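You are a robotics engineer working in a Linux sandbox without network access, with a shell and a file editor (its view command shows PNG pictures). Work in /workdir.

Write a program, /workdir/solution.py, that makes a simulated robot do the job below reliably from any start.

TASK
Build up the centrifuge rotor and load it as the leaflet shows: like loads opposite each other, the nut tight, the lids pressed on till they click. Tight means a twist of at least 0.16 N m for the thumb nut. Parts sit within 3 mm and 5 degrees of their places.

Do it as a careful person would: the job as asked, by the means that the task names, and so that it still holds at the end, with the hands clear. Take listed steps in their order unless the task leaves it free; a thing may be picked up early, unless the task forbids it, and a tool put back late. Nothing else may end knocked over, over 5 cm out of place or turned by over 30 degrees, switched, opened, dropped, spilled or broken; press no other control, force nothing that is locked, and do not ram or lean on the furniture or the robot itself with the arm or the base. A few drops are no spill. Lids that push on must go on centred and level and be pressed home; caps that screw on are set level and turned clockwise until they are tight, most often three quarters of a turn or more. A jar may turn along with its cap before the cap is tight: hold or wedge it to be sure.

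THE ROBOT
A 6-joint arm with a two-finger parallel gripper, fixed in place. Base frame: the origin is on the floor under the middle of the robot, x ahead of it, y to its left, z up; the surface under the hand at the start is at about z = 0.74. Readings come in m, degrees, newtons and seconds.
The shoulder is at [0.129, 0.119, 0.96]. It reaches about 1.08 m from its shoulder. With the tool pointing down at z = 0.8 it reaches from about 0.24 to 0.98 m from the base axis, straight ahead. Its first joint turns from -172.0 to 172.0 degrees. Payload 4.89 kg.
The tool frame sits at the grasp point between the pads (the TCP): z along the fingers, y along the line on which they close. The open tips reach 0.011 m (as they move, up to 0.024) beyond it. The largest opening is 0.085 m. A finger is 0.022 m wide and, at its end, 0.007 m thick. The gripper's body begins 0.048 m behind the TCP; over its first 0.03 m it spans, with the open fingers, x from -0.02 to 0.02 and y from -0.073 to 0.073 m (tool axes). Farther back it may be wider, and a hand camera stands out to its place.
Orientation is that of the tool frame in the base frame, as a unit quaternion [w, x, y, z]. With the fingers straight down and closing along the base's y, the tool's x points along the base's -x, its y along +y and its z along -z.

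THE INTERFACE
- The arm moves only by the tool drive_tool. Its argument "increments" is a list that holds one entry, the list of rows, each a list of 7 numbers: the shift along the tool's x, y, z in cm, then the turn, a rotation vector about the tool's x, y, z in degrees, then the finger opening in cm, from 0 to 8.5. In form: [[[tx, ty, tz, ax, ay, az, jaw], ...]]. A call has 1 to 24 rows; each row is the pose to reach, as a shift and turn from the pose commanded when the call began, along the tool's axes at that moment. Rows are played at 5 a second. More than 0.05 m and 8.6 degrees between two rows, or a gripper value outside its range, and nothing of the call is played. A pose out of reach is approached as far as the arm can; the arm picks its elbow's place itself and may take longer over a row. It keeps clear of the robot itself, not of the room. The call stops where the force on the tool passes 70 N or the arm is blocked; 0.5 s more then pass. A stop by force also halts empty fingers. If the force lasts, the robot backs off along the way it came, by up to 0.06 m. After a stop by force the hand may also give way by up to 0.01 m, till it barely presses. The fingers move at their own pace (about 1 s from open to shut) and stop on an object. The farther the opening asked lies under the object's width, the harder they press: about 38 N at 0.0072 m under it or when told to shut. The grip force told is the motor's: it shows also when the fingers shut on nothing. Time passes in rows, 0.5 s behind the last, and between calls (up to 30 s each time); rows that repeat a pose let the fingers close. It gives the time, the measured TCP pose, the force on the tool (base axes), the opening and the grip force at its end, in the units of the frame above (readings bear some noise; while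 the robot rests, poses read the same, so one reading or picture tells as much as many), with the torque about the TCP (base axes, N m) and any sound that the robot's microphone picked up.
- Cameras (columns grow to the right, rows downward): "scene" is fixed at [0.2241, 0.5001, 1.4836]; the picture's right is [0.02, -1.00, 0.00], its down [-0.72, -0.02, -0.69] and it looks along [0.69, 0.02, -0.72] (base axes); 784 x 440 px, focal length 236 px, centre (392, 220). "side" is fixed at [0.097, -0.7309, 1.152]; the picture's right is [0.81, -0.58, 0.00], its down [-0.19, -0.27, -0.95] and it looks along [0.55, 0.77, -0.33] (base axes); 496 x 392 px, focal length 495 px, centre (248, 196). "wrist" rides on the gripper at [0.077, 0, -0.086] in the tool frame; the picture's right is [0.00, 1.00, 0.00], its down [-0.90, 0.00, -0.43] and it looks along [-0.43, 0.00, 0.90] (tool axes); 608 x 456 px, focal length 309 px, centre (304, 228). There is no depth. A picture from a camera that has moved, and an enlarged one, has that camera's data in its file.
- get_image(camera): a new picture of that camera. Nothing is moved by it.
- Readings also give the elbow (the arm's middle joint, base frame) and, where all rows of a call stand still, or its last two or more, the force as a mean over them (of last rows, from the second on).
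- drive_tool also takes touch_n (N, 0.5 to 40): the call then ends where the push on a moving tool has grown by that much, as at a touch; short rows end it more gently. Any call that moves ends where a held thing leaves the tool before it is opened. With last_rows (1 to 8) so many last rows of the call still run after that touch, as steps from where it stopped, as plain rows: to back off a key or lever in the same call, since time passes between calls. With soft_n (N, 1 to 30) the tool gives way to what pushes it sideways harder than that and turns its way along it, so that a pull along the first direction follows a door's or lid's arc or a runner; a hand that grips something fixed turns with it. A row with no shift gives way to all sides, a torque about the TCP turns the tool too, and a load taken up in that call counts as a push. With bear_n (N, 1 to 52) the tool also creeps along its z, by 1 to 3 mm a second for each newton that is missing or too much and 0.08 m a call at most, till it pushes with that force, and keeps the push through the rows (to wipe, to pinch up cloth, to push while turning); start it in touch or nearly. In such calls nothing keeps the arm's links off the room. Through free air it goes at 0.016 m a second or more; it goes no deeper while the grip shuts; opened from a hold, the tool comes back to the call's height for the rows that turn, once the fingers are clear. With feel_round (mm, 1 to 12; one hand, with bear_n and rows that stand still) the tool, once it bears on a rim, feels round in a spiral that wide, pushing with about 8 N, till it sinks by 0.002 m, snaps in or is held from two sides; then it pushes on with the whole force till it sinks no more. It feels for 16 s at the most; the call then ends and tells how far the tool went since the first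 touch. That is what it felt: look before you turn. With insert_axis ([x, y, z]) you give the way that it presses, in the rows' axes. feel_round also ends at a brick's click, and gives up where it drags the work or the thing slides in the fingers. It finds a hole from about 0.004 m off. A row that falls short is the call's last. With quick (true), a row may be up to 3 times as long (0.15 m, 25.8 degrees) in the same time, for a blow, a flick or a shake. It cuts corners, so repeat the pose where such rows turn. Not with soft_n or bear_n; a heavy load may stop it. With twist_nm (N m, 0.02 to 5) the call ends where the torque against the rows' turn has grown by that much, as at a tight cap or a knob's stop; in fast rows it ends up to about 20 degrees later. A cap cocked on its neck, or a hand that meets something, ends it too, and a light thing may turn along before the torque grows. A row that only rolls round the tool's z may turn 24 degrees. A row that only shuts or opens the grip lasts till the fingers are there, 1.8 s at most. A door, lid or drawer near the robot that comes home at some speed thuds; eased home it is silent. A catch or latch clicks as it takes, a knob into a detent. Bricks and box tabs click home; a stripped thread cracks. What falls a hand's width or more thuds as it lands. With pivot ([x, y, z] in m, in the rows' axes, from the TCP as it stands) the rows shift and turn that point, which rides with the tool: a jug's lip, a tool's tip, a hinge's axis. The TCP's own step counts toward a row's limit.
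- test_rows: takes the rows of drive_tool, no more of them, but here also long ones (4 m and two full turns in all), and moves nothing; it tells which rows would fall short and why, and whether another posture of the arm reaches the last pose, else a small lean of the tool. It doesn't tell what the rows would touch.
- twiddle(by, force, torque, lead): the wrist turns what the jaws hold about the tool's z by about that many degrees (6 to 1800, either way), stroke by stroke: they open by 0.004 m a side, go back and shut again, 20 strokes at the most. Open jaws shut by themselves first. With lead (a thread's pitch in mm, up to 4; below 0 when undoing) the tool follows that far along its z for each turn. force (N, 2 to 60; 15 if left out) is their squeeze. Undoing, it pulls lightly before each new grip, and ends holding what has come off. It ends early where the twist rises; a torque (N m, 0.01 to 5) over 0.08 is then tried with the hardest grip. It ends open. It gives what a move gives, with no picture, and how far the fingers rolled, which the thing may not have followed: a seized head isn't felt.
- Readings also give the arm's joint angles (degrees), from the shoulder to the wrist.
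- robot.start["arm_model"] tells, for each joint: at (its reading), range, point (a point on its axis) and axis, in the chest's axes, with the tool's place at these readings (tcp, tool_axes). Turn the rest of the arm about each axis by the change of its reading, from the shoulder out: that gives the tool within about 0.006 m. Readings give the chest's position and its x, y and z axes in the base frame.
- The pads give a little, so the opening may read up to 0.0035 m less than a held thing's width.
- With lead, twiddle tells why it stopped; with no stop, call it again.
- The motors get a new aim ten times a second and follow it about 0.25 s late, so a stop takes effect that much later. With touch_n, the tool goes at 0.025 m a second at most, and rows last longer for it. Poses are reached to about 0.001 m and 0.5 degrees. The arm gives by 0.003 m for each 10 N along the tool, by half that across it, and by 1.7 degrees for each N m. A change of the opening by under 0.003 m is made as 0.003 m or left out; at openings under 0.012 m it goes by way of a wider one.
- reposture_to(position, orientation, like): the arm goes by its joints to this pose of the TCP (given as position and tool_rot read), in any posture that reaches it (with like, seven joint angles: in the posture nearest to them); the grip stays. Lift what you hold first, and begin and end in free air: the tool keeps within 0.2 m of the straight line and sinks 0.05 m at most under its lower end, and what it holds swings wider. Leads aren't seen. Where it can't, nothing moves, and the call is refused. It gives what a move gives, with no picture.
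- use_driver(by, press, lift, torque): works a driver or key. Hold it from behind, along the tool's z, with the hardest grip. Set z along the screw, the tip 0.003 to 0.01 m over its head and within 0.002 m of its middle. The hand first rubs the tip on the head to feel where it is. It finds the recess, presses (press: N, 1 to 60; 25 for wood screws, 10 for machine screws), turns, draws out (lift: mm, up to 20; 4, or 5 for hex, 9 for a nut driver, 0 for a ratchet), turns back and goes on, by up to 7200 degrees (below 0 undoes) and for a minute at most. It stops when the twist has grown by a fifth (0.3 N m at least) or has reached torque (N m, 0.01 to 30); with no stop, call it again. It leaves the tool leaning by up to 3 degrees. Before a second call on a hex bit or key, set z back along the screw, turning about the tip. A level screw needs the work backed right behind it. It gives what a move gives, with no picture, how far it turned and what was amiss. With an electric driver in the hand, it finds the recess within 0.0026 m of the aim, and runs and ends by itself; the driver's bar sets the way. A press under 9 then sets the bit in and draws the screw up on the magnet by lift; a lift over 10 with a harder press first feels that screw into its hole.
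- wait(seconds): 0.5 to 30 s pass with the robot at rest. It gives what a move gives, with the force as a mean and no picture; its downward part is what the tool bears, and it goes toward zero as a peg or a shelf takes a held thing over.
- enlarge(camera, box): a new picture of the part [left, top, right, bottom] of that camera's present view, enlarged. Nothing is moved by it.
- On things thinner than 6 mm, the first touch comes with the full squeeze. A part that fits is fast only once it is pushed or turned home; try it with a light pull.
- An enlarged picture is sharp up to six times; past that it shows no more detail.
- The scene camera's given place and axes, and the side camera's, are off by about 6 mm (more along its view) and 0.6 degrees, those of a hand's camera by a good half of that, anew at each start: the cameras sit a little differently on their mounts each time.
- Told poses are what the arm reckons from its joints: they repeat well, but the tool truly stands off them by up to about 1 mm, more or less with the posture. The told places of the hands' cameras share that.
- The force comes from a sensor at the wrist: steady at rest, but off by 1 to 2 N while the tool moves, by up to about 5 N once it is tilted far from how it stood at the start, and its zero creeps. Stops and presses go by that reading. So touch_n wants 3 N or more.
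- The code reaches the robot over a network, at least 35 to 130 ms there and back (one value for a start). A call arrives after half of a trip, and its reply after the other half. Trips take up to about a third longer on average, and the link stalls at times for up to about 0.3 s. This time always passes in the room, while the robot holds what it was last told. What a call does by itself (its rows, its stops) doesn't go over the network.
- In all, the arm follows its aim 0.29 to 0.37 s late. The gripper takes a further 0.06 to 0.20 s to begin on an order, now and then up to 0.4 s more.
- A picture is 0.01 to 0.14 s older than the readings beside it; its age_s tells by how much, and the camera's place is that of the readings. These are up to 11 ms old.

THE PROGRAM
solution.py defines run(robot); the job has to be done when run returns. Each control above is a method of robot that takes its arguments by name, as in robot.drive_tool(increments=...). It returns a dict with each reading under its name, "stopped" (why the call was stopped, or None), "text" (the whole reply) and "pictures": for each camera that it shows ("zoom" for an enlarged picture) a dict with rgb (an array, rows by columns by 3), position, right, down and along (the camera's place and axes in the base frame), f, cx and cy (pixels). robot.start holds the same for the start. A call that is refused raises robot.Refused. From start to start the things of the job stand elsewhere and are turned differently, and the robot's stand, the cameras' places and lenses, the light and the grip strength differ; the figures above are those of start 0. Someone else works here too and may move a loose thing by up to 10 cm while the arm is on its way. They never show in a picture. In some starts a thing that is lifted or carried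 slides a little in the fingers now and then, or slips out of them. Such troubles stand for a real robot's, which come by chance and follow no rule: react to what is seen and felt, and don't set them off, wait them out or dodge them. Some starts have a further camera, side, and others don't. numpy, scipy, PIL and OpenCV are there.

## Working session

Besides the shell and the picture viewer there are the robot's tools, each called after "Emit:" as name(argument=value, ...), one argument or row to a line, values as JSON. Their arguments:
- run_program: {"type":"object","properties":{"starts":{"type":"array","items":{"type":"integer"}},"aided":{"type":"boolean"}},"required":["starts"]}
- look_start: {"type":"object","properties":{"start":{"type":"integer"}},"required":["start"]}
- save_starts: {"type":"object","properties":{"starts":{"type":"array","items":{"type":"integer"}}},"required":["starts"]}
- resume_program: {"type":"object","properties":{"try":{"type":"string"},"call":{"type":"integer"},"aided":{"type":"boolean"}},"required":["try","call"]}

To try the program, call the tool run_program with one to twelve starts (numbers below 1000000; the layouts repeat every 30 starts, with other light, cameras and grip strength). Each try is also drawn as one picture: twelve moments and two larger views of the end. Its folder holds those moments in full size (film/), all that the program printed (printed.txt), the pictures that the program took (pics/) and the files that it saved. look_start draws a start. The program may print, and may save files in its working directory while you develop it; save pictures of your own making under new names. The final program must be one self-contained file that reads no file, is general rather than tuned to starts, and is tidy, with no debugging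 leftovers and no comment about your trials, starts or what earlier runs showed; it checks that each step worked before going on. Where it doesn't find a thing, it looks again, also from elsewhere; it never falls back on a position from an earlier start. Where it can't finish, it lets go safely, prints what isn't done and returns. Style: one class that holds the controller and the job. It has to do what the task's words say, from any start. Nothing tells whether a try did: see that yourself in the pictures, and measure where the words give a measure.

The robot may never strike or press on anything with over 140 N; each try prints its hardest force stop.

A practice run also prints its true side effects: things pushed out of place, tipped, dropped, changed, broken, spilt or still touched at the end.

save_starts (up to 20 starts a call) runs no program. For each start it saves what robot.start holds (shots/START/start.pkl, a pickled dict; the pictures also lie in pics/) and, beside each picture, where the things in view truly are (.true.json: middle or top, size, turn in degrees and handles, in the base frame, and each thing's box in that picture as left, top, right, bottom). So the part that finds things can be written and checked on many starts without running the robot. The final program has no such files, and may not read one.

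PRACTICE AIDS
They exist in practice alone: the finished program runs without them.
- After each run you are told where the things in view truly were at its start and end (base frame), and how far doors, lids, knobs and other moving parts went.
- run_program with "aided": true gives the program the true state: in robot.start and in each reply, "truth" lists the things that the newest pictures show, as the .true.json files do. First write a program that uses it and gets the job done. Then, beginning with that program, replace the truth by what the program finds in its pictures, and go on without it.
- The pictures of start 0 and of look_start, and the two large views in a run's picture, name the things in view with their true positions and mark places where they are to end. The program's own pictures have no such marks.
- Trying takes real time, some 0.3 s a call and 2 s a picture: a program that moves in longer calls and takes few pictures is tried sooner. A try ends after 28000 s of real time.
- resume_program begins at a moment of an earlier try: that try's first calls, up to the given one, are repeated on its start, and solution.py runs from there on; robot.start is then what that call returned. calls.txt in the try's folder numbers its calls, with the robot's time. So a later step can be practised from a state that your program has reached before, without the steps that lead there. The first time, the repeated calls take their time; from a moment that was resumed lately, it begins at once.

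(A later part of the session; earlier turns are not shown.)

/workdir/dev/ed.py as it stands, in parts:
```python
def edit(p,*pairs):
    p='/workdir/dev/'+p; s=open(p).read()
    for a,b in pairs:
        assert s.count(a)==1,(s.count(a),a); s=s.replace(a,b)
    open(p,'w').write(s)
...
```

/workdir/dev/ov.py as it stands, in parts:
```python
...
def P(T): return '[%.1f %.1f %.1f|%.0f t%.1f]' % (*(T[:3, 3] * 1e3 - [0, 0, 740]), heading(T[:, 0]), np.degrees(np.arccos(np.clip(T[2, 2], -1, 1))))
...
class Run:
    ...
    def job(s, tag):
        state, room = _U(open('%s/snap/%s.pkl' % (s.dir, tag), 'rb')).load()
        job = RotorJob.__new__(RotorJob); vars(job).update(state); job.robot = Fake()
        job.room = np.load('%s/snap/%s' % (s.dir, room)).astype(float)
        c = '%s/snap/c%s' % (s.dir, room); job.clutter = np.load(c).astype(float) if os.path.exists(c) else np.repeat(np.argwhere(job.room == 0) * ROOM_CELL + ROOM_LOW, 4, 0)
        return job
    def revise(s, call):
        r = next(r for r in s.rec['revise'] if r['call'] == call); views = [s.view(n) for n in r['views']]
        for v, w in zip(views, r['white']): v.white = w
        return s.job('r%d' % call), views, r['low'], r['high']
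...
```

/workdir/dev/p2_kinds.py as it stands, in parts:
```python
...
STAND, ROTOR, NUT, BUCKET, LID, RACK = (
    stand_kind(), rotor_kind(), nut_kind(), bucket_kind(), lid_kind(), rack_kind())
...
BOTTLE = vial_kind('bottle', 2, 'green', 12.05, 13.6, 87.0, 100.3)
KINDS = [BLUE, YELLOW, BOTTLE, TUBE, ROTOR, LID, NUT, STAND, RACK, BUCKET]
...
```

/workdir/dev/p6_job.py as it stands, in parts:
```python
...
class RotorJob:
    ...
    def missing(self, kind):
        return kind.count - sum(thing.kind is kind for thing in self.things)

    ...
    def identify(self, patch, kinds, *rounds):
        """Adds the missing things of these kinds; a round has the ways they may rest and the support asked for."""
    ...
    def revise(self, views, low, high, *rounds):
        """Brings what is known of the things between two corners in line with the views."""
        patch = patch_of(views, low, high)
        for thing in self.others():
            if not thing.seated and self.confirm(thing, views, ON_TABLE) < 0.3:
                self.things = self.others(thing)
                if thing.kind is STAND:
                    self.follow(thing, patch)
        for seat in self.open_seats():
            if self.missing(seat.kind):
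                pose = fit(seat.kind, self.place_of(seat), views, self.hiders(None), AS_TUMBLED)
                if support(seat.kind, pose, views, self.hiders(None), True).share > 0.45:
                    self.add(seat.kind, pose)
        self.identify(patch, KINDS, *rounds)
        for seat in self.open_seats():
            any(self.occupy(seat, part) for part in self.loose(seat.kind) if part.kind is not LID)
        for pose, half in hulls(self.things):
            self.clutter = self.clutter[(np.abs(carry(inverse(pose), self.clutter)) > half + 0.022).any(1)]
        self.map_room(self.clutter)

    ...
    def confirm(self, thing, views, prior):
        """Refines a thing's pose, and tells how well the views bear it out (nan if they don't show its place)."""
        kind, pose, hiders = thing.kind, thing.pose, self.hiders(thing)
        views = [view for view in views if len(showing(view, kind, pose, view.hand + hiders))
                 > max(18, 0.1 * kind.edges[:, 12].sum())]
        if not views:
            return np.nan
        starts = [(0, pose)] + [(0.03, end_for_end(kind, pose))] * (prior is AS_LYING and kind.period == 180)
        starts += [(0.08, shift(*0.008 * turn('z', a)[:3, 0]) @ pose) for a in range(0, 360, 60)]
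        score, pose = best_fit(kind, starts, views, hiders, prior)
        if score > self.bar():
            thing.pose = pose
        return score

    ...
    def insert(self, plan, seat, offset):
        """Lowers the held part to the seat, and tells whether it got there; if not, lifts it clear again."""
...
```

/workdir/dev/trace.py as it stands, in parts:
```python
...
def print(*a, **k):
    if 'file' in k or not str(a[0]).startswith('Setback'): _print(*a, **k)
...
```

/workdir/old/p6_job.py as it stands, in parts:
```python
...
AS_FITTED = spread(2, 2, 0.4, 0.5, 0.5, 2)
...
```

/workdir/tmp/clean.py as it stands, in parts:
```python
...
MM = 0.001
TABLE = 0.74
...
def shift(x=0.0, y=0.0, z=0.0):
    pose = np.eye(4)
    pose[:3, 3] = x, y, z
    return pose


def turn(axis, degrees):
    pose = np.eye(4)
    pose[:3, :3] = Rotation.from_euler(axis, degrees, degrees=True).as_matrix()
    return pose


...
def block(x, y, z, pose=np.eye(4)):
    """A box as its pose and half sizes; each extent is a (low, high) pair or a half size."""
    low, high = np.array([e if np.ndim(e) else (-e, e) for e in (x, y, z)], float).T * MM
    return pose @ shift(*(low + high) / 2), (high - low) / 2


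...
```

```bash
cd /workdir; cat dev/trace.py dev/ov.py dev/build.sh dev/sb.sh dev/lg.sh dev/ed.py; cat tmp/sv.py tmp/ev.py
```

```text
# ================================================================ DEV HARNESS
import pickle, time, traceback, os, json, random
_T0 = time.time(); _LOG = open('log.txt', 'w', buffering=1); _REC = dict(replies=[], fits=[], views=[], revise=[]); _DEPTH = [0]; _NPIC = [0]; _NCALL = [0]
_CFG = json.load(open('/workdir/tmp/cfg.json')) if os.path.exists('/workdir/tmp/cfg.json') else {}
def _say(*a): print('%4d %4d' % (time.time() - _T0, _NCALL[0]), ' ' * _DEPTH[0], *a, file=_LOG)
def _p(T): return '[%.1f %.1f %.1f|%.0f t%.1f]' % (*(T[:3, 3] * 1e3 - [0, 0, 740]), heading(T[:, 0]), np.degrees(np.arccos(np.clip(T[2, 2], -1, 1))))
def _d(A, B):
    six = as_six(inverse(A) @ B); return '(%.1f %.1f %.1f|%.1f %.1f %.1f)' % (*six[:3] * 1e3, *np.degrees(six[3:]))
class _Robot:
    def __init__(s, r): s.r = r; s.start = r.start; s.Refused = r.Refused; s.clock = 0
    def __getattr__(s, name):
        def call(**kw):
            _NCALL[0] += 1
            try: r = getattr(s.r, name)(**kw)
            except s.Refused as e:
                _say('REFUSED', name, str(e)[:200]); _REC['replies'].append((name, kw, 'refused')); raise
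            if name in ('get_image', 'enlarge'): _NPIC[0] += 1
            s.clock = r.get('clock', s.clock)
            _REC['replies'].append((name, kw, {k: ({c: {a: b for a, b in p.items() if a != 'rgb'} for c, p in v.items()} if k == 'pictures' else v) for k, v in r.items()}))
            extra = {k: v for k, v in r.items() if k in ('heard', 'would fall short', 'fingers rolled') or k.startswith('out of')}
            if name in ('drive_tool', 'twiddle') and (r['stopped'] or extra):
                _say('.', name[:5], *[v for k, v in kw.items() if k != 'increments'], 'z %.1f' % (r['position'][2] * 1e3 - 740), r['force'], r['wrist_torque'], r['grip_width'], (r['stopped'] or '').replace('the force on the tool', 'F')[:60 if 'force on' not in (r['stopped'] or '') else 20], str(extra or '')[:150])
            elif extra: _say('.', name, str(extra)[:150])
            return r
        return call
def _trace(name, before=None, after=None):
    f = getattr(RotorJob, name)
    def g(self, *a, **k):
        pre = before(self, *a, **k) if before else None
        if isinstance(pre, str): _say(name, pre)
        _DEPTH[0] += 1
        try: r = f(self, *a, **k)
        except RuntimeError as e:
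            if not getattr(e, 'said', 0): _say('!!', name, e, 'clock', self.robot.clock); e.said = 1
            raise
        finally: _DEPTH[0] -= 1
        if after:
            t = after(self, r, pre, *a, **k)
            if t: _say(name, '->', t)
        return r
    setattr(RotorJob, name, g)
_best_fit = best_fit; _LAST = []
def best_fit(kind, starts, views, others, prior, frame=None):
    r = _best_fit(kind, starts, views, others, prior, frame)
    _REC['fits'].append(dict(call=_NCALL[0], kind=kind.name, pose=r[1], score=r[0], start=starts[0][1], prior=prior, frame=frame, views=[v.n for v in views], hiders=others))
    _LAST[:] = [(r, starts[0][1], frame)]; return r
def _pic(self, r, pre, *a):
    r.n = _NPIC[0] - 1; _REC['views'].append(dict(n=r.n, tool=r.tool, f=r.f, centre=r.centre, width=self.width, white=r.white, mount=self.mount, call=_NCALL[0], held=self.held and self.held.kind.name))
def _confirm(self, r, pre, thing, views, prior):
    if not _LAST: return prior is not ON_TABLE and '%s UNSEEN' % thing.kind.name
    if prior is not ON_TABLE or r < .45: return '%s q%.2f %s %s #%d' % (thing.kind.name, r, _p(_LAST[0][0][1]), _d(_LAST[0][1], _LAST[0][0][1]), len(_REC['fits']) - 1)
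def _grip(self, r, pre):
    (q, B), A, F = _LAST[0]
    return 'q%.2f %s foot %s #%d' % (q, _d(np.eye(4), inverse(F) @ B @ inverse(A) @ F), (F[:3, :3].T @ (B[:3, 3] - A[:3, 3]) * 1e3).round(1), len(_REC['fits']) - 1)
def _things(self, *a, **k): return ' '.join('%s%s' % (t.kind.name[:3], _p(t.pose)) for t in self.things if not t.seated) + ' missing ' + str([k.name for k in KINDS if self.missing(k)])
class _P(pickle.Pickler):
    def persistent_id(s, o):
        for k in KINDS:
            if o is k: return k.name
class _U(pickle.Unpickler):
    def persistent_load(s, n): return next(k for k in KINDS if k.name == n)
def _state(self): return {k: (v if k != 'first' else dict(v, rgb=np.broadcast_to(np.uint8(0), v['rgb'].shape)[..., :0])) for k, v in vars(self).items() if k not in ('robot', 'room', 'clutter')}
def _snap(self, tag):
    os.makedirs('snap', exist_ok=True); key = float(self.room.sum()), self.clutter is None or len(self.clutter)
    if _REC.get('roomkey') != key: _REC['roomkey'] = key; _REC['room'] = 'room%d.npy' % _NCALL[0]; np.save('snap/' + _REC['room'], self.room.astype(np.float16)); np.save('snap/c' + _REC['room'], np.zeros((0, 3)) if self.clutter is None else self.clutter.astype(np.float32))
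    _P(open('snap/%s%d.pkl' % (tag, _NCALL[0]), 'wb')).dump((_state(self), _REC['room']))
def _advance(self, seat):
    _snap(self, 'a')
    if time.time() - _T0 > _CFG.get('limit', 3000): raise KeyError('time limit')
    if _CFG.get('until') and seat.kind.name == _CFG['until']: raise KeyError('until')
    return '======== %s %d clock %s' % (seat.kind.name, [s is seat for s in self.seats].index(True), self.robot.clock)
def _revise(self, views, low, high, *rounds):
    _snap(self, 'r'); _REC['revise'].append(dict(call=_NCALL[0], views=[v.n for v in views], low=low, high=high, ways=[(w.__name__, l) for w, l in rounds], white=[v.white for v in views]))
_trace('picture', None, _pic)
_trace('confirm', lambda s, t, v, p: _LAST.clear(), _confirm)
_trace('measure_grip', None, _grip)
_trace('revise', _revise, lambda s, *a: s.ground is None and _things(s) or 'missing %s' % [k.name for k in KINDS if s.missing(k)])
_FOUND = []
_trace('candidates', None, lambda s, r, *a: _FOUND.extend(r))
_trace('add', None, lambda s, r, pre, k, p: s.ground is not None and k.name + _p(p) + ''.join(' q%.2f r%.2f' % (f.share, f.rating) for f in _FOUND if f.pose is p))
_trace('survey', lambda s: '')
_trace('search', lambda s, p: str(p.round(3)))
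_trace('calibrate', None, lambda s, *a: '%s %s' % ((s.mount[:3, 3] * 1e3).round(2), _d(s.told_mount, s.mount)))
_trace('advance', _advance)
_trace('occupy', None, lambda s, r, pre, seat, part: r and 'seat err ' + _d(s.place_of(seat) @ turn('z', 0 if not part.kind.period else part.kind.period * round(heading((inverse(s.place_of(seat)) @ part.pose)[:, 0]) / part.kind.period)), part.pose))
_trace('plan', None, lambda s, r, *a: 'none' if not r else 'cost %.1f (hold %.1f w%d take %.1f o%d lean %d leave %.1f o%d lean %d) %s' % (r.cost, r.hold.cost, r.hold.width, r.take.cost, r.take.opening * 1e3, lean_of(r.take.tool), r.leave.cost, r.leave.opening * 1e3, lean_of(r.leave.tool), _p(r.part.pose)))
_trace('take', None, lambda s, *a: 'width %.1f clock %s' % (s.width * 1e3, s.robot.clock))
_trace('insert', None, lambda s, r, pre, plan, seat, off: '%s left %.1f' % (r, 1e3 * (s.held.pose[2, 3] - s.place_of(seat)[2, 3])))
_trace('tighten', None, lambda s, r, pre, seat: 'q%.2f %s' % (_LAST[0][0][0], _p(seat.part.pose)))
for _n in ('set_down', 'travel', 'look_at', 'load', 'fetch', 'drag'): _trace(_n)
_print = print
def print(*a, **k):
    if 'file' in k or not str(a[0]).startswith('Setback'): _print(*a, **k)
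def run(robot):
    wrapped = _Robot(robot)
    try:
        if _CFG.get('resume'):
            folder, call = _CFG['resume']; _NCALL[0] = call
            state, room = _U(open('/workdir/runs/%s/snap/a%d.pkl' % (folder, call), 'rb')).load()
            job = RotorJob.__new__(RotorJob); vars(job).update(state); job.robot = wrapped
            job.room = np.load('/workdir/runs/%s/snap/%s' % (folder, room)).astype(float)
            _c = '/workdir/runs/%s/snap/c%s' % (folder, room); job.clutter = np.load(_c).astype(float) if os.path.exists(_c) else np.repeat(np.argwhere(job.room == 0) * ROOM_CELL + ROOM_LOW, 4, 0)
        else: job = RotorJob(wrapped)
        if _CFG.get('hook'): exec(open(_CFG['hook']).read(), globals()); hook(job)
        job.work()
    except Exception: _say(traceback.format_exc()); print(traceback.format_exc()[-100:])
    finally:
        import resource; _say('END clock %s cpu %.0f rss %d MB' % (wrapped.clock, time.process_time(), resource.getrusage(0).ru_maxrss / 1024))
        _REC['start'] = robot.start; pickle.dump(_REC, open('rec.pkl', 'wb'))
"""ov.py RUN fit# | vN ... : overlay montage of recorded fits -> tmp/m.png"""
import os, sys, pickle, glob, time, cv2, numpy as np
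sys.path.insert(0, '/workdir/tmp')
import clean
from clean import *
KIND = {k.name: k for k in KINDS}
class _U(pickle.Unpickler):
    def persistent_load(s, n): return KIND[n]
def P(T): return '[%.1f %.1f %.1f|%.0f t%.1f]' % (*(T[:3, 3] * 1e3 - [0, 0, 740]), heading(T[:, 0]), np.degrees(np.arccos(np.clip(T[2, 2], -1, 1))))
class Fake:
    Refused = KeyError
    def test_rows(s, **k): return {}
class Run:
    def __init__(s, name):
        s.dir = glob.glob('/workdir/runs/%s' % name)[0]
        s.rec = pickle.load(open(s.dir + '/rec.pkl', 'rb'))
        s.files = [f for f in sorted(glob.glob(s.dir + '/pics/*.png'), key=lambda f: int(f.split('/')[-1].split('_')[0])) if not f.split('/')[-1].startswith('000_')]
        s.meta = {v['n']: v for v in s.rec['views']}
        s.files = s.files[len(s.files) - len(s.meta):]
        s.mount = s.rec['views'][-1]['mount']
    def view(s, n):
        m = s.meta[n]; rgb = cv2.imread(s.files[n])[..., ::-1].copy()
        return Record(n=n, rgb=rgb, f=m['f'], centre=m['centre'], tool=m['tool'], pose=m['tool'] @ s.mount, width=m['width'],
                      hand=placed(hand_blocks(m['width'])[:-3], m['tool']), made={}, white=m['white'])
    def fit(s, i):
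        f = s.rec['fits'][i]
        return KIND[f['kind']], f['pose'], [s.view(n) for n in f['views']], f['hiders']
    def job(s, tag):
        state, room = _U(open('%s/snap/%s.pkl' % (s.dir, tag), 'rb')).load()
        job = RotorJob.__new__(RotorJob); vars(job).update(state); job.robot = Fake()
        job.room = np.load('%s/snap/%s' % (s.dir, room)).astype(float)
        c = '%s/snap/c%s' % (s.dir, room); job.clutter = np.load(c).astype(float) if os.path.exists(c) else np.repeat(np.argwhere(job.room == 0) * ROOM_CELL + ROOM_LOW, 4, 0)
        return job
    def revise(s, call):
        r = next(r for r in s.rec['revise'] if r['call'] == call); views = [s.view(n) for n in r['views']]
        for v, w in zip(views, r['white']): v.white = w
        return s.job('r%d' % call), views, r['low'], r['high']
def draw(view, kind, pose, hiders=(), img=None, col=(255, 0, 255)):
    img = view.rgb.copy() if img is None else img
    e = moved(kind.edges[showing(view, kind, pose, view.hand + list(hiders))], pose)
    for p in project(view, e[:, :3])[0]:
        cv2.circle(img, tuple(int(v) for v in (p - .5) * 16), 14, col, -1, cv2.LINE_AA, 4)
    return img
def crop(view, point, half=0.08, size=300):
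    """a view cut out round a point"""
    c, d = project(view, np.array(point)); h = view.f * half / d; k = size / (2 * h)
    rgb = cv2.warpAffine(view.rgb, np.array([[k, 0, -k * (c[0] - h) + (k - 1) / 2], [0, k, -k * (c[1] - h) + (k - 1) / 2]]), (size, size), flags=cv2.INTER_CUBIC)
    return Record(**{**vars(view), 'rgb': rgb, 'f': view.f * k, 'centre': (view.centre - c + h) * k, 'made': {}})
def montage(imgs, cols=3, size=(608, 456), out='/workdir/tmp/m.png'):
    imgs = [cv2.resize(i, size, interpolation=cv2.INTER_AREA) for i in imgs]
    cols = min(cols, len(imgs))
    while len(imgs) % cols: imgs.append(imgs[0] * 0)
    cv2.imwrite(out, np.vstack([np.hstack(imgs[i:i + cols]) for i in range(0, len(imgs), cols)])[..., ::-1])
def label(img, t):
    cv2.putText(img, t, (5, 22), 0, .6, (0, 0, 0), 4); cv2.putText(img, t, (5, 22), 0, .6, (255, 255, 0), 1); return img
if __name__ == '__main__':
    r = Run(sys.argv[1]); imgs = []
    for a in sys.argv[2:]:
        if a[0] == 'v':
            imgs.append(label(r.view(int(a[1:])).rgb, a)); continue
        kind, pose, views, hiders = r.fit(int(a))
        for v in views[:4]: imgs.append(label(draw(v, kind, pose, hiders), '#%s v%d' % (a, v.n)))
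    montage(imgs, 2 if len(imgs) == 4 else 3, (480, 360))
cd /workdir; cat dev/p1_geom.py dev/p2_kinds.py dev/p3_view.py dev/p4_arm.py dev/p5_find.py dev/p6_job.py > tmp/clean.py
if [ "$1" = final ]; then cp tmp/clean.py solution.py; else cat tmp/clean.py dev/trace.py > solution.py; fi
python -m pyflakes solution.py 2>/dev/null; python -c "import ast;ast.parse(open('solution.py').read())"; wc -l tmp/clean.py
#!/bin/sh
# setbacks of runs
for d in "$@"; do echo "== $d $(tail -1 $d/log.txt)"; grep -h '!!\|add ->\|insert -> False' $d/log.txt | sed 's/  */ /g; s/ clock / @/; s/^ *[0-9]* //; s/out of the fingers//; s/is not where it was/MOVED/' | cut -c1-75 | tr '\n' ';' | cut -c1-${W:-1300}; echo; done
#!/bin/sh
# lg.sh RUN fromcall tocall
awk -v a=$2 -v b=$3 '$2>=a && $2<=b' /workdir/runs/$1/log.txt | grep -v "close_in -> " | grep -v "\. drive_tool.*[0-9]  $" | sed 's/: the force on the tool.*//; s/drive_tool //; s/measure_grip/grip/' | cut -c6-${4:-170}
def edit(p,*pairs):
    p='/workdir/dev/'+p; s=open(p).read()
    for a,b in pairs:
        assert s.count(a)==1,(s.count(a),a); s=s.replace(a,b)
    open(p,'w').write(s)
def between(p,a,b,new):
    p='/workdir/dev/'+p; s=open(p).read(); i=s.index(a); j=s.index(b,i+1) if b else len(s)
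    open(p,'w').write(s[:i]+new+s[j:])
# first surveys offline
import sys; sys.path.insert(0,'dev')
from ov import *
for name in sys.argv[1:]:
    r=Run(name); t0=time.process_time()
    views=[r.view(n) for n in range(28)]; cast=r.meta[30]['white']/r.meta[30]['white'].mean()
    for v in views: v.white=cast*v.white.mean()
    job=RotorJob.__new__(RotorJob); job.seats,job.things,job.held,job.refuted,job.ground=empty_seats(),[],None,[],None
    job.clutter=np.vstack([raised_points(a,b) for a,b in zip(views[::2],views[1::2])]); job.map_room(job.clutter[job.clutter[:,2]>CRUISE])
    views=[v for v in views if (v.rgb.min(2) > 0.6 * v.white.min()).mean() > 0.1]
    F=[]; c=job.candidates; job.candidates=lambda *a:(lambda x:(F.extend(x),x)[1])(c(*a))
    job.revise(views,*REACHABLE,(as_laid_out,.4),(lying_flat,.28))
    out=[]
    for k in KINDS:
        acc=[f for f in F if any(t.pose is f.pose for t in job.things) and f.kind is k]
        rej=[f for f in F if f.kind is k and job.could_rest(k,f.pose,.003) and not any(np.linalg.norm(middle_of(k,f.pose)-middle_of(k,a.pose))<.015 for a in acc)]
        b=max(rej,key=lambda f:f.rating,default=Record(share=0,rating=0))
        out.append('%s%s %d/%d %d/%d'%(k.name[:3],'!'*job.missing(k)+'^'*sum(abs(f.pose[2,2]-as_laid_out(k)[0][2,2])>.1 for f in acc),100*min([f.share for f in acc],default=0),100*b.share,100*min([f.rating for f in acc],default=0),100*b.rating))
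    print(name[4:],'|'.join(out),'%ds'%(time.process_time()-t0),flush=True)
import sys; sys.path.insert(0,'dev')
from ov import *
import os
def T(x,y,yaw,kind,k): 
    r=kind.rests[k]; return shift(x*MM,y*MM,TABLE+r[2,3])@turn('z',yaw)@np.block([[r[:3,:3],np.zeros((3,1))],[np.zeros((1,3)),1]])
CASES=[('015_start27',183,BUCKET,T(794.7,88,134,BUCKET,0)),('015_start27',207,BUCKET,T(853,-86,11,BUCKET,0)),('015_start27',253,BUCKET,T(936.6,154.4,-106,BUCKET,1)),
 ('015_start4',191,BUCKET,T(539.3,363.6,168,BUCKET,0)),('015_start4',310,BUCKET,T(539.3,363.6,168,BUCKET,0)),('015_start5',215,BUCKET,T(520,573.6,148,BUCKET,1)),('015_start5',281,BUCKET,T(520,573.6,148,BUCKET,1)),
 ('015_start1',412,BOTTLE,T(745,61.1,15,BOTTLE,1)),('015_start11',519,LID,T(360.1,-168.7,-4,LID,1)),('015_start4',739,LID,T(551.3,-277.3,164,LID,1))]
def same(kind,a,b,tol=.006): return np.linalg.norm(middle_of(kind,a)-middle_of(kind,b))<tol and a[:3,2]@b[:3,2]>.97 and (not kind.period or abs(a[:3,0]@b[:3,0])>.97)
data=[]
for name,call,kind,true in CASES:
    r=Run(name); job,views,low,high=r.revise(call); hid=job.hiders(None)
    f='tmp/cand_%s_%d.pkl'%(name,call)
    if not os.path.exists(f):
        patch=patch_of(views,low,high); c=[]
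        for rest in lying_flat(kind):
            for score,pose in itertools.islice((g for g in guesses(patch,kind,rest) if job.could_rest(kind,g[1],.008)),10):
                for start in [pose]+[end_for_end(kind,pose)]*int(abs(pose[2,2])<.5):
                    c.append((score,fit(kind,start,views,hid,AS_TUMBLED,reaches=(5,4,3,2,1.5))))
        pickle.dump(c,open(f,'wb'))
    c=pickle.load(open(f,'rb'))
    for v in views: v.made={}
    data.append((name,call,kind,fit(kind,true,views,hid),views,hid,c))
    print(name,call,'true guess',[round(float(s),2) for s,p in c if same(kind,p,true)],'rank',[sorted([-x[0] for x in c]).index(-s) for s,p in c if same(kind,p,true)][:1])
for F in ([2.5,0,1],[1,2,1],[1,2,3],[1,1,2]):
    clean.FAINT[:]=F; out=[]
    for name,call,kind,true,views,hid,c in data:
        t=evidence(kind,true,views,hid)
        e=[(evidence(kind,p,views,hid),np.linalg.norm(middle_of(kind,p)-middle_of(kind,true))<.025) for s,p in c if not same(kind,p,true)]
        near=max([x[1] for x,n in e if n],default=0); far=max([x[1] for x,n in e if not n],default=0)
        out.append('%.2f %.2f n%.1f f%.1f'%(t[0],t[1],near/t[1],far/t[1]))
        for v in views: v.made={k:x for k,x in v.made.items() if len(views)<9}
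    print(F,' | '.join(out))
```

```bash
cd /workdir; nproc; free -g | head -2; cat > tmp/reg.py <<'E'
import sys; sys.path.insert(0,'dev')
from ov import *
def T(x,y,yaw,kind,k): 
    r=kind.rests[k]; return shift(x*MM,y*MM,TABLE+r[2,3])@turn('z',yaw)@np.block([[r[:3,:3],np.zeros((3,1))],[np.zeros((1,3)),1]])
CASES=[('015_start27',183,BUCKET,T(794.7,88,134,BUCKET,0)),('015_start27',207,BUCKET,T(853,-86,11,BUCKET,0)),('015_start27',253,BUCKET,T(936.6,154.4,-106,BUCKET,1)),
 ('015_start4',191,BUCKET,T(539.3,363.6,168,BUCKET,0)),('015_start4',310,BUCKET,T(539.3,363.6,168,BUCKET,0)),('015_start5',215,BUCKET,T(520,573.6,148,BUCKET,1)),('015_start5',281,BUCKET,T(520,573.6,148,BUCKET,1)),
 ('015_start1',412,BOTTLE,T(745,61.1,15,BOTTLE,1)),('015_start11',519,LID,T(360.1,-168.7,-4,LID,1)),('015_start4',739,LID,T(551.3,-277.3,164,LID,1))]
for name,call,kind,true in CASES:
    r=Run(name); job,views,low,high=r.revise(call); t0=time.process_time()
    before=list(job.things); F=[]; c=job.candidates; job.candidates=lambda *a:(lambda x:(F.extend(x),x)[1])(c(*a))
    miss=[k.name for k in KINDS for _ in range(job.missing(k))]
    rounds=((lying_flat,.42),(tumbled,.3)) if len(views)<9 else ((lying_flat,.28),)
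    job.revise(views,low,high,*rounds)
    print(name,call,len(views),'missing',miss,'true',P(true),'%.0fs'%(time.process_time()-t0))
    print('   gone',[t.kind.name+P(t.pose) for t in before if not any(t is u for u in job.things)])
    print('   new ',[t.kind.name+P(t.pose)+''.join(' q%.2f r%.2f'%(f.share,f.rating) for f in F if f.pose is t.pose) for t in job.things if not any(t is u for u in before)],flush=True)
E
sh dev/build.sh; timeout 560 python tmp/reg.py
```

```text
2
               total        used        free      shared  buff/cache   available
Mem:               3           0           3           0           0           3
1579 tmp/clean.py
015_start27 183 4 missing ['bucket'] true [794.7 88.0 0.0|134 t0.0] 9s
   gone []
   new  ['bucket[794.8 88.0 -0.0|134 t0.0] q0.55 r0.31']
015_start27 207 4 missing ['bucket'] true [853.0 -86.0 0.0|11 t0.0] 8s
   gone []
   new  ['bucket[853.1 -85.9 -0.0|10 t0.0] q0.58 r0.33']
015_start27 253 4 missing ['bucket'] true [936.6 154.4 20.0|-106 t90.0] 7s
   gone []
   new  ['bucket[936.8 154.6 20.0|-106 t90.0] q0.56 r0.22']
015_start4 191 4 missing ['bucket'] true [539.3 363.6 0.0|168 t0.0] 11s
   gone []
   new  ['bucket[539.3 363.7 -0.0|168 t0.0] q0.48 r0.25']
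015_start4 310 32 missing ['bucket'] true [539.3 363.6 0.0|168 t0.0] 38s
   gone []
   new  ['bucket[539.7 364.0 -0.0|168 t0.0] q0.48 r0.28']
015_start5 215 4 missing ['bucket'] true [520.0 573.6 20.0|148 t90.0] 7s
   gone []
   new  ['bucket[517.9 575.0 20.0|148 t90.0] q0.49 r0.18']
015_start5 281 32 missing ['bucket'] true [520.0 573.6 20.0|148 t90.0] 60s
   gone ['lid[-42.5 -492.6 23.6|-176 t92.6]']
   new  ['lid[802.5 -280.3 23.6|-128 t92.6] q0.47 r0.46', 'bucket[517.9 575.6 20.0|149 t90.0] q0.40 r0.21']
015_start1 412 4 missing ['bottle'] true [745.0 61.1 12.1|15 t89.0] 3s
   gone []
   new  ['bottle[745.0 61.7 12.1|15 t89.0] q0.46 r0.11']
015_start11 519 4 missing ['lid', 'lid'] true [360.1 -168.7 23.6|-4 t92.6] 68s
   gone []
   new  ['lid[360.1 -168.7 23.6|-4 t92.6] q0.70 r0.42']
015_start4 739 4 missing ['lid'] true [551.3 -277.3 23.6|164 t92.6] 9s
   gone []
   new  ['lid[551.1 -277.3 23.6|163 t92.6] q0.60 r0.37']
```

```bash
cd /workdir; ls runs/015_start1/snap | tr '\n' ' '; sh dev/lg.sh 015_start1 385 440 | head -60
```

```text
a0.pkl a113.pkl a122.pkl a144.pkl a166.pkl a188.pkl a210.pkl a232.pkl a256.pkl a278.pkl a300.pkl a322.pkl a344.pkl a366.pkl a388.pkl a398.pkl a412.pkl a434.pkl a448.pkl a462.pkl a476.pkl a490.pkl a504.pkl a518.pkl a532.pkl a546.pkl a560.pkl a574.pkl a588.pkl a602.pkl a616.pkl a630.pkl a69.pkl a91.pkl r412.pkl r448.pkl r462.pkl r476.pkl r490.pkl r504.pkl r518.pkl r532.pkl r546.pkl r560.pkl r574.pkl r588.pkl r602.pkl r616.pkl r630.pkl r69.pkl room0.npy room69.npy  385     insert -> True left -0.8
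 388     confirm -> tube q0.85 [710.9 224.5 21.1|180 t0.1] (1.0 0.2 0.0|0.0 0.1 -0.2) #103
 388     occupy -> seat err (-0.2 1.0 0.0|-0.1 0.1 89.8)
 388  advance ======== bottle 14 clock 744.8
 389    plan -> cost 0.0 (hold 0.0 w27 take 0.0 o45 lean 0 leave 0.0 o35 lean 0) [807.9 56.5 0.0|22 t0.0]
 393      confirm -> bottle q0.60 [806.7 55.0 0.0|81 t0.1] (-0.1 0.1 0.0|-0.1 0.1 0.9) #106
 397     take -> width 27.1 clock 758.5
 398       . drive z 253.4 [-1.2, 0.4, -0.2] [-0.06, -0.16, 0.01] 0.0173 stopped in row 8: the held thing left the tool; the commande {'heard': 'thud'}
 398       !! travel the bottle slipped out of the fingers clock 760.7
 398  advance ======== bottle 14 clock 760.7
 398   search [0.708 0.133 0.936]
 412     confirm -> stand q0.43 [646.9 212.0 -0.0|1 t0.0] (0.3 0.4 0.0|-0.0 0.0 -0.2) #112
 412     add -> bottle[745.0 61.1 11.3|15 t89.4]
 412    revise -> missing []
 412  advance ======== bottle 14 clock 779.5
 412    plan -> none
 412    plan -> none
 412    plan -> none
 413    plan -> cost 0.0 (hold 0.0 w27 take 0.0 o45 lean 0 leave 0.0 o35 lean 0) [878.0 -62.5 0.0|-7 t0.0]
 417      confirm -> bottle q0.57 [878.5 -63.3 0.0|115 t0.0] (-0.0 0.0 0.0|-0.0 0.0 1.0) #115
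 421     take -> width 27.1 clock 816.5
 423      confirm -> yellow adapter q0.95 [646.7 145.0 15.2|1 t0.0] (-0.3 0.2 -0.0|-0.0 0.0 0.1) #116
 424      grip -> q0.65 (0.1 -0.1 -0.7|-0.3 -0.1 -0.0) foot [-0.   0.4 -0.7] #117
 428      grip -> q0.65 (-0.0 -0.0 -0.6|-0.7 -0.2 0.0) foot [-0.3  1.1 -0.6] #118
 431      . drive 6 z 128.9 [-1.2, 0.9, 2.4] [-0.07, -0.09, 0.03] 0.0271 stopped in row 6: F  
 431     insert -> True left 0.7
 434     confirm -> bottle q0.67 [647.3 145.3 21.1|90 t0.0] (0.2 -0.6 0.0|0.0 0.0 -0.1) #119
 434     occupy -> seat err (0.6 0.2 0.0|-0.0 0.0 89.9)
 434  advance ======== bottle 15 clock 835.7
 434    plan -> none
 434    plan -> none
 434    plan -> none
 434    plan -> none
 434    plan -> none
 434    plan -> none
 434    !! fetch there is no way to take a bottle clock 835.7
 434  advance ======== bottle 15 clock 835.7
 434   search [0.745 0.061 0.751]
```

```bash
cd /workdir; echo '{"resume":["015_start1",434],"until":"lid"}' > tmp/cfg.json; sh dev/build.sh; sed -n 430,437p runs/015_start1/calls.txt | cut -c1-200
```

```text
1579 tmp/clean.py
430 830.6 s drive_tool
431 832.6 s drive_tool
432 833.9 s drive_tool
433 835.7 s drive_tool
434 835.7 s enlarge
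435 865.7 s drive_tool
436 867.6 s drive_tool
437 867.7 s test_rows
```

Emit:
resume_program(
  try="015_start1",
  call=434,
)

```text
start 1: the program ran to its end; ended at 1003 s after 73 calls; force stops 0; side effects: none; picture: runs/016_start1/film.png
truly, at the start (base frame, m): rotor stand middle [0.647, 0.212, 0.787], turned -89.0 degrees; centrifuge rotor middle [0.711, 0.615, 0.758], turned 161.0 degrees; rotor bucket middle [0.487, 0.288, 0.773], turned 117.0 degrees; tube adapter middle [0.53, -0.327, 0.776], turned -95.0 degrees; culture tube middle [0.664, 0.01, 0.795], turned -90.0 degrees; culture tube middle [0.664, -0.04, 0.795], turned -90.0 degrees; rotor bucket middle [0.432, 0.502, 0.773], turned -129.0 degrees; tube adapter middle [0.47, -0.082, 0.776], turned 13.0 degrees; culture tube middle [0.716, 0.01, 0.795], turned -90.0 degrees; culture tube middle [0.716, -0.04, 0.795], turned -90.0 degrees; rotor bucket middle [0.647, 0.405, 0.773], turned -122.0 degrees; tube adapter middle [0.46, 0.18, 0.776], turned -138.0 degrees; specimen bottle middle [0.807, 0.055, 0.79], turned -134.0 degrees; rotor bucket middle [0.517, 0.576, 0.773], turned 108.0 degrees; tube adapter middle [0.839, -0.236, 0.776], turned 142.0 degrees; specimen bottle middle [0.879, -0.063, 0.79], turned -106.0 degrees
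truly, at the end (base frame, m): rotor stand middle [0.647, 0.212, 0.787], turned -89.0 degrees; centrifuge rotor middle [0.647, 0.212, 0.804], turned 91.0 degrees; rotor bucket middle [0.645, 0.278, 0.785], turned -180.0 degrees; tube adapter middle [0.712, 0.212, 0.792], turned 91.0 degrees; culture tube middle [0.581, 0.197, 0.812], turned -54.0 degrees; culture tube middle [0.712, 0.224, 0.812], turned 8.0 degrees; rotor bucket middle [0.58, 0.21, 0.785], turned -89.0 degrees; tube adapter middle [0.581, 0.21, 0.792], turned 91.0 degrees; culture tube middle [0.581, 0.223, 0.812], turned -35.0 degrees; culture tube middle [0.712, 0.199, 0.812], turned -94.0 degrees; rotor bucket middle [0.713, 0.212, 0.785], turned -89.0 degrees; tube adapter middle [0.647, 0.145, 0.792], turned -179.0 degrees; specimen bottle middle [0.645, 0.278, 0.812], turned -103.0 degrees; rotor bucket middle [0.647, 0.146, 0.785], turned 1.0 degrees; tube adapter middle [0.645, 0.278, 0.792], turned -180.0 degrees; specimen bottle middle [0.647, 0.145, 0.812], turned -133.0 degrees
                                                          ^^^^^^^^^^^^^^^^^^^^^^^
KeyError: 'until'
```

```bash
cd /workdir; sh dev/lg.sh 016_start1 434 600 | head -70
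```

```text
 434  advance ======== bottle 15 clock 0
 434   search [0.745 0.061 0.751]
 449     confirm -> stand q0.40 [645.9 212.1 -0.0|1 t0.0] (-1.0 0.1 -0.0|0.0 -0.0 -0.2) #4
 449    revise -> missing []
 449  advance ======== bottle 15 clock 856.2
 449    plan -> none
 449    plan -> none
 449    plan -> none
 449    plan -> none
 449    plan -> none
 449    plan -> none
 452     . drive 4 z 49.6 [-0.6, 0.8, 0.8] [-0.1, -0.08, 0.04] 0.0043 stopped in row 10: F 
 453     !! drag the bottle could not be gripped where it lay clock 901.7
 453  advance ======== bottle 15 clock 901.7
 453   search [0.778 0.048 0.752]
 467     confirm -> stand q0.35 [646.8 211.4 -0.0|1 t0.0] (-0.1 -0.6 -0.0|-0.0 -0.0 0.1) #11
 467     add -> bottle[750.2 72.6 12.1|16 t89.0] q0.58 r0.20
 467    revise -> missing []
 467  advance ======== bottle 15 clock 920.4
 467    plan -> none
 468    plan -> cost 12.1 (hold 1.0 w27 take 7.1 o38 lean 28 leave 4.0 o41 lean 60) [750.2 72.6 12.1|16 t89.0]
 472     confirm -> bottle q0.61 [749.6 72.8 12.0|16 t89.0] (-0.3 -0.0 -0.0|-0.0 0.6 0.0) #15
 476    take -> width 27.1 clock 952.5
 479     grip -> q0.47 (-0.8 0.0 1.1|-0.3 -0.1 0.6) foot [-0.9  1.1  1.2] #16
 482     . drive 4 z 101.2 [1.6, 0.8, 0.8] [0.04, 0.0, -0.01] 0.0271 stopped in row 8: F  
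 485     confirm -> bottle q0.61 [609.5 398.8 -0.0|123 t0.0] (-0.8 1.8 -0.0|-0.0 0.0 -0.3) #17
 485  advance ======== bottle 15 clock 970.7
 486    plan -> cost 0.0 (hold 0.0 w27 take 0.0 o45 lean 0 leave 0.0 o35 lean 0) [609.5 398.8 -0.0|123 t0.0]
 490      confirm -> bottle q0.74 [609.5 399.9 0.0|126 t0.2] (0.5 -0.3 0.0|-0.0 -0.2 1.1) #19
 494     take -> width 27.1 clock 984.0
 496      confirm -> yellow adapter q0.95 [644.8 277.3 15.2|0 t0.0] (-0.9 -0.3 0.0|0.0 -0.0 0.3) #20
 497      grip -> q0.64 (0.2 -0.0 -0.2|0.2 -0.1 -0.0) foot [-0.  -0.3 -0.2] #21
 501      grip -> q0.69 (0.1 -0.1 -0.2|0.6 -0.1 -0.0) foot [-0.1 -1.  -0.2] #22
 504      . drive 6 z 129.5 [-0.7, 0.5, 2.7] [-0.06, -0.24, 0.02] 0.0271 stopped in row 6: F  
 504     insert -> True left 0.9
 507     confirm -> bottle q0.58 [644.9 278.6 21.1|91 t0.0] (1.3 -0.2 0.0|0.0 0.0 0.2) #23
 507     occupy -> seat err (0.2 1.3 0.0|0.0 0.0 90.2)
 507  Traceback (most recent call last):
 507  END clock 1002.7 cpu 99 rss 282 MB
```

View /workdir/runs/016_start1/film.png

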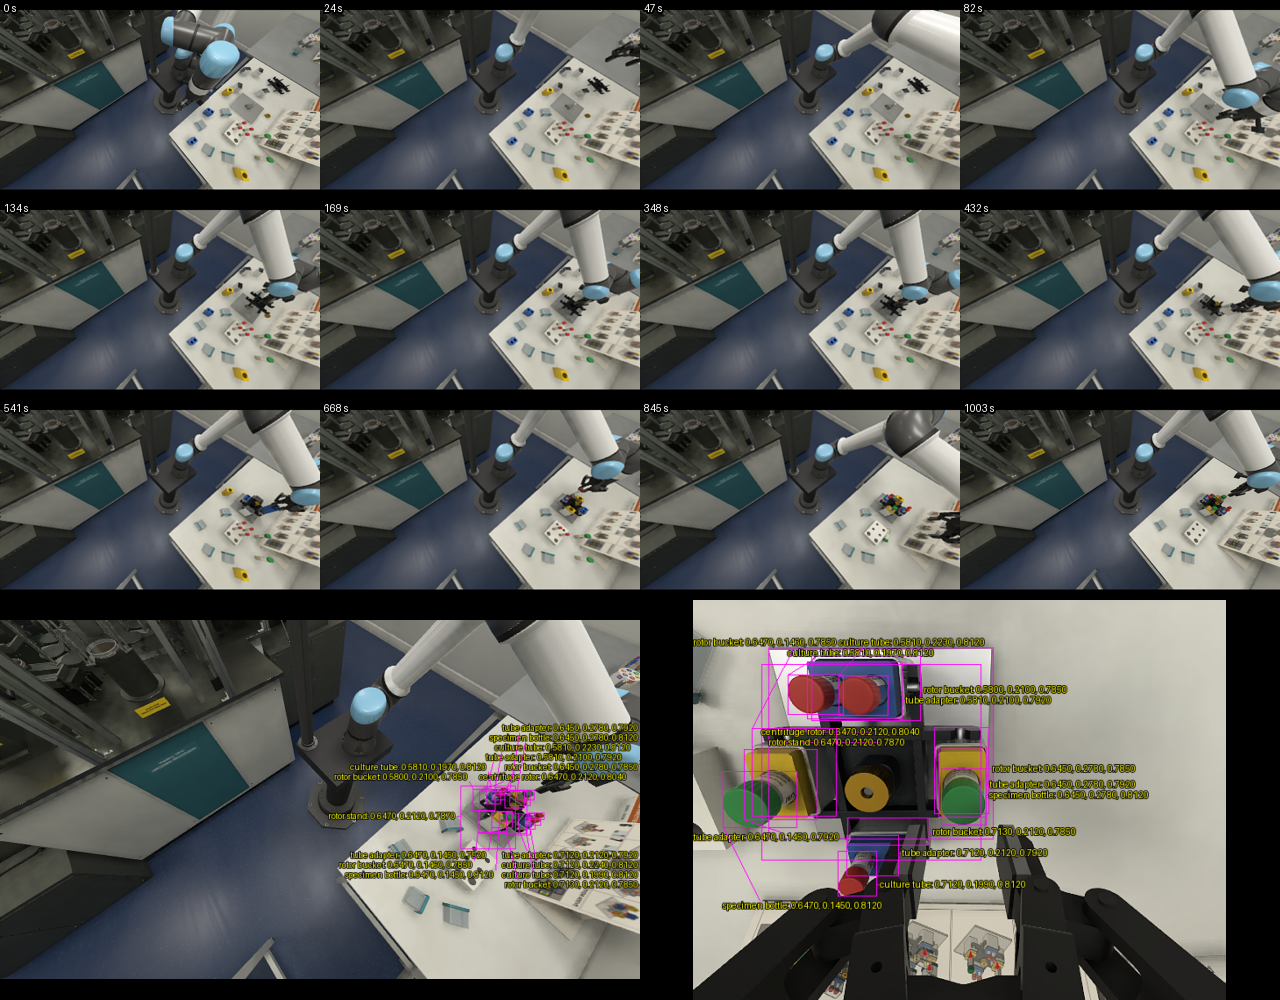

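```bash
cd /workdir; sh dev/lg.sh 015_start0 496 530; echo; sh dev/lg.sh 015_start11 600 630; echo; sh dev/lg.sh 015_start27 100 128
```

```text
 498      confirm -> lid q0.53 [490.2 -230.0 -0.1|4 t0.0] (-0.1 0.2 -0.0|0.0 -0.0 -0.0) #134
 502     take -> width 41.6 clock 916.6
 504      confirm -> bucket q0.66 [650.7 200.8 11.6|-61 t0.0] (8.7 0.7 0.0|-0.0 -0.0 0.4) #135
 505      grip -> q0.71 (-0.0 0.0 0.5|-0.1 0.0 0.0) foot [-0.   0.1  0.5] #136
 507      . drive 6 z 169.5 [-1.0, -0.3, 2.8] [0.11, -0.08, 0.03] 0.0416 stopped in row 9: F  
 509      grip -> q0.64 (-0.0 0.0 0.4|-0.1 0.0 0.0) foot [-0.   0.1  0.4] #137
 510      . drive 6 z 169.4 [-0.8, -0.2, 2.7] [0.1, -0.02, 0.03] 0.0416 stopped in row 3: F  
 511      . drive 8 z 168.8 [-0.6, -0.3, 3.3] [0.14, 0.02, 0.03] 0.0416 stopped in row 3: F  
 512      . drive 6 z 168.7 [-0.8, 0.2, 3.6] [0.1, -0.03, 0.02] 0.0416 stopped in row 3: F  
 513     insert -> False left 38.0
 515      confirm -> bucket q0.75 [646.4 207.8 11.6|-62 t0.0] (-8.2 -0.4 0.0|0.0 -0.0 -0.3) #138
 516      grip -> q0.58 (-0.5 -0.0 -1.3|0.2 9.9 -0.2) foot [ 6.1 -0.2 -1.9] #139
 520      grip -> q0.54 (-0.5 -0.0 -1.0|0.2 9.9 -0.1) foot [ 6.  -0.1 -1.6] #140
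 523      . drive 6 z 125.0 [0.2, -0.1, 2.1] [0.09, 0.04, 0.03] 0.0416 stopped in row 6: F  
 524      . drive 26 z 123.6 [-0.3, -0.7, 2.5] [0.11, 0.07, 0.03] 0.0416 stopped in row 12: F {'heard': 'snap'}
 524     insert -> True left 0.8
 527     confirm -> lid q0.61 [646.9 207.5 71.3|-62 t0.0] (0.5 0.3 0.0|-0.0 -0.0 -0.1) #141
 527     occupy -> seat err (0.5 0.3 0.0|-0.0 -0.0 -0.1)
 527  advance ======== lid 18 clock 956.5
 527    plan -> none
 528    plan -> cost 10.5 (hold 2.0 w60 take 4.5 o78 lean 32 leave 4.0 o74 lean 59) [617.6 -218.6 23.6|96 t92.6]

 600      confirm -> lid q0.56 [459.7 369.9 -0.1|99 t0.0] (0.0 0.3 -0.0|-0.0 -0.0 0.2) #155
 604     take -> width 41.6 clock 1107.7
 606      confirm -> bucket q0.63 [478.6 135.5 11.6|83 t0.0] (-0.4 0.0 0.0|-0.0 -0.0 -0.7) #156
 607      grip -> q0.63 (0.1 0.0 -0.0|-0.2 -0.1 -0.1) foot [ 0.   0.2 -0. ] #157
 611      grip -> q0.58 (0.1 0.0 0.0|-0.2 -0.0 -0.1) foot [0.1 0.2 0. ] #158
 613      . drive 8 z 134.5 [-0.4, 1.5, 1.7] [-0.21, -0.03, -0.02] 0.0416 stopped in row 4: F  
 614      . drive 6 z 134.4 [-0.5, 1.5, 1.4] [-0.2, -0.06, -0.02] 0.0416 stopped in row 4: F  
 615     insert -> False left 30.7
 617      confirm -> bucket q0.67 [478.4 135.4 11.6|82 t0.0] (-0.1 0.2 -0.0|-0.0 -0.0 -0.5) #159
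 618      grip -> q0.63 (0.1 0.0 -0.0|-0.2 -0.1 -0.1) foot [ 0.   0.1 -0. ] #160
 622      grip -> q0.57 (0.1 0.0 0.0|-0.2 -0.0 -0.1) foot [0.1 0.1 0. ] #161
 624      . drive 8 z 133.7 [-1.1, 1.2, 0.5] [-0.2, -0.18, -0.02] 0.0416 stopped in row 5: F  
 625      . drive 6 z 126.6 [-0.7, 0.7, 0.7] [-0.12, -0.12, -0.02] 0.0416 stopped in row 9: F  
 626      . drive 26 z 124.4 [-0.1, 2.6, 2.6] [-0.43, -0.06, 0.0] 0.0416 stopped in row 11: F {'heard': 'snap'}
 626     insert -> True left 0.3
 629     confirm -> lid q0.51 [479.1 135.5 71.3|82 t0.1] (0.2 -0.6 0.0|0.1 -0.0 0.1) #162
 629     occupy -> seat err (0.2 -0.6 0.0|0.1 -0.0 0.1)
 629  advance ======== lid 17 clock 1138.7
 629    plan -> none
 630    plan -> cost 7.8 (hold 1.5 w60 take 3.2 o78 lean 47 leave 3.1 o74 lean 45) [670.0 -236.3 23.6|9 t92.6]

 103     take -> width 31.8 clock 189.2
 106      confirm -> stand q0.66 [731.7 -214.0 -0.0|38 t0.1] (1.9 -0.3 -0.0|-0.0 -0.1 -0.0) #6
 107      grip -> q0.81 (-0.2 -0.0 0.2|0.0 -0.0 -0.2) foot [-0.3  0.   0.2] #7
 111      grip -> q0.82 (-0.3 -0.0 0.2|0.0 -0.0 -0.2) foot [-0.3  0.   0.2] #8
 113      . drive 8 z 116.0 [-1.2, -1.7, -2.4] [-0.01, 0.14, -0.15] 0.0318 stopped in row 9: F  
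 114      . drive 6 z 115.9 [0.0, -1.0, -3.9] [0.1, 0.0, -0.15] 0.0318 stopped in row 3: F  
 115     insert -> False left 62.9
 117      confirm -> stand q0.64 [731.6 -214.4 -0.0|38 t0.1] (-0.4 -0.2 -0.0|-0.0 -0.0 0.0) #9
 118      grip -> q0.79 (-0.3 -0.0 0.2|0.0 -0.0 -0.2) foot [-0.3 -0.   0.2] #10
 122      grip -> q0.82 (-0.3 -0.0 0.2|0.0 -0.0 -0.2) foot [-0.3 -0.   0.2] #11
 125      . drive 6 z 88.4 [-2.6, -0.9, -5.0] [0.06, 0.03, -0.12] 0.0318 stopped in row 4: F  
 125     insert -> True left 1.0
 128     confirm -> rotor q0.77 [730.9 -213.8 45.9|127 t0.0] (0.9 0.3 -0.0|-0.0 0.0 -0.2) #12
 128     occupy -> seat err (0.9 0.3 -0.0|-0.0 0.0 -0.2)
 128  advance ======== nut 1 clock 225.9
```

```bash
cd /workdir; python - <<'E'
import sys; sys.path.insert(0,'dev')
from ed import *
edit('p6_job.py',
("""        self.identify(patch, KINDS, *rounds)
        for seat""","""        self.identify(patch, [STAND, RACK], rounds[0])
        self.identify(patch, KINDS, *rounds)
        for seat"""),
("""        starts += [(0.08, shift(*0.008 * turn('z', a)[:3, 0]) @ pose) for a in range(0, 360, 60)]
""","""        starts += [(0.12 if prior is AS_FITTED else 0.08, shift(*0.008 * turn('z', a)[:3, 0]) @ pose)
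                   for a in range(0, 360, 60)]
"""))
E
sh dev/build.sh; (timeout 560 python tmp/sv.py 015_start1 015_start0 015_start27 & timeout 560 python tmp/sv.py 015_start11 015_start4 015_start5 ; wait)
```

```text
1581 tmp/clean.py
start1 blu 68/27 41/5|yel 68/0 36/0|bot 62/0 20/0|tub 59/16 6/-1|rot 58/8 197/-32|lid 54/13 30/-3|nut 74/0 24/0|sta 51/19 75/0|rac 68/0 86/0|buc 44/25 16/6 42s
start11 blu 67/26 55/7|yel 64/18 60/-2|bot 60/0 20/0|tub 63/16 8/-1|rot 56/9 188/-29|lid^ 38/23 22/0|nut 75/0 21/0|sta 49/13 72/-16|rac 68/0 77/0|buc 41/23 15/2 53s
start0 blu 72/27 44/7|yel 67/14 40/-5|bot 68/0 19/0|tub 62/24 8/1|rot 62/9 189/-31|lid 58/15 34/-3|nut 80/0 29/0|sta 54/19 86/0|rac 66/0 84/0|buc 44/22 20/2 41s
start4 blu 61/22 58/3|yel 64/19 34/0|bot 56/0 23/0|tub 59/21 8/0|rot 56/9 169/-20|lid 52/14 35/-1|nut 76/0 16/0|sta 51/14 83/-14|rac 64/21 75/2|buc 37/25 11/4 52s
start27 blu 70/28 36/6|yel 68/3 44/-9|bot 58/0 17/0|tub 62/7 10/-4|rot 56/8 162/-44|lid 53/13 34/-2|nut 77/16 21/0|sta 51/21 77/5|rac 66/0 90/0|buc 40/21 19/1 36s
start5 blu 58/22 34/2|yel 56/14 26/-4|bot 55/0 13/0|tub 49/21 5/0|rot 43/14 90/-25|lid 46/18 21/-1|nut 57/0 13/0|sta 48/15 66/-10|rac 60/0 72/0|buc 34/24 8/4 59s
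```

```bash
cd /workdir; echo '{"limit":4500}' > tmp/cfg.json; sh dev/build.sh
```

```text
1581 tmp/clean.py
```

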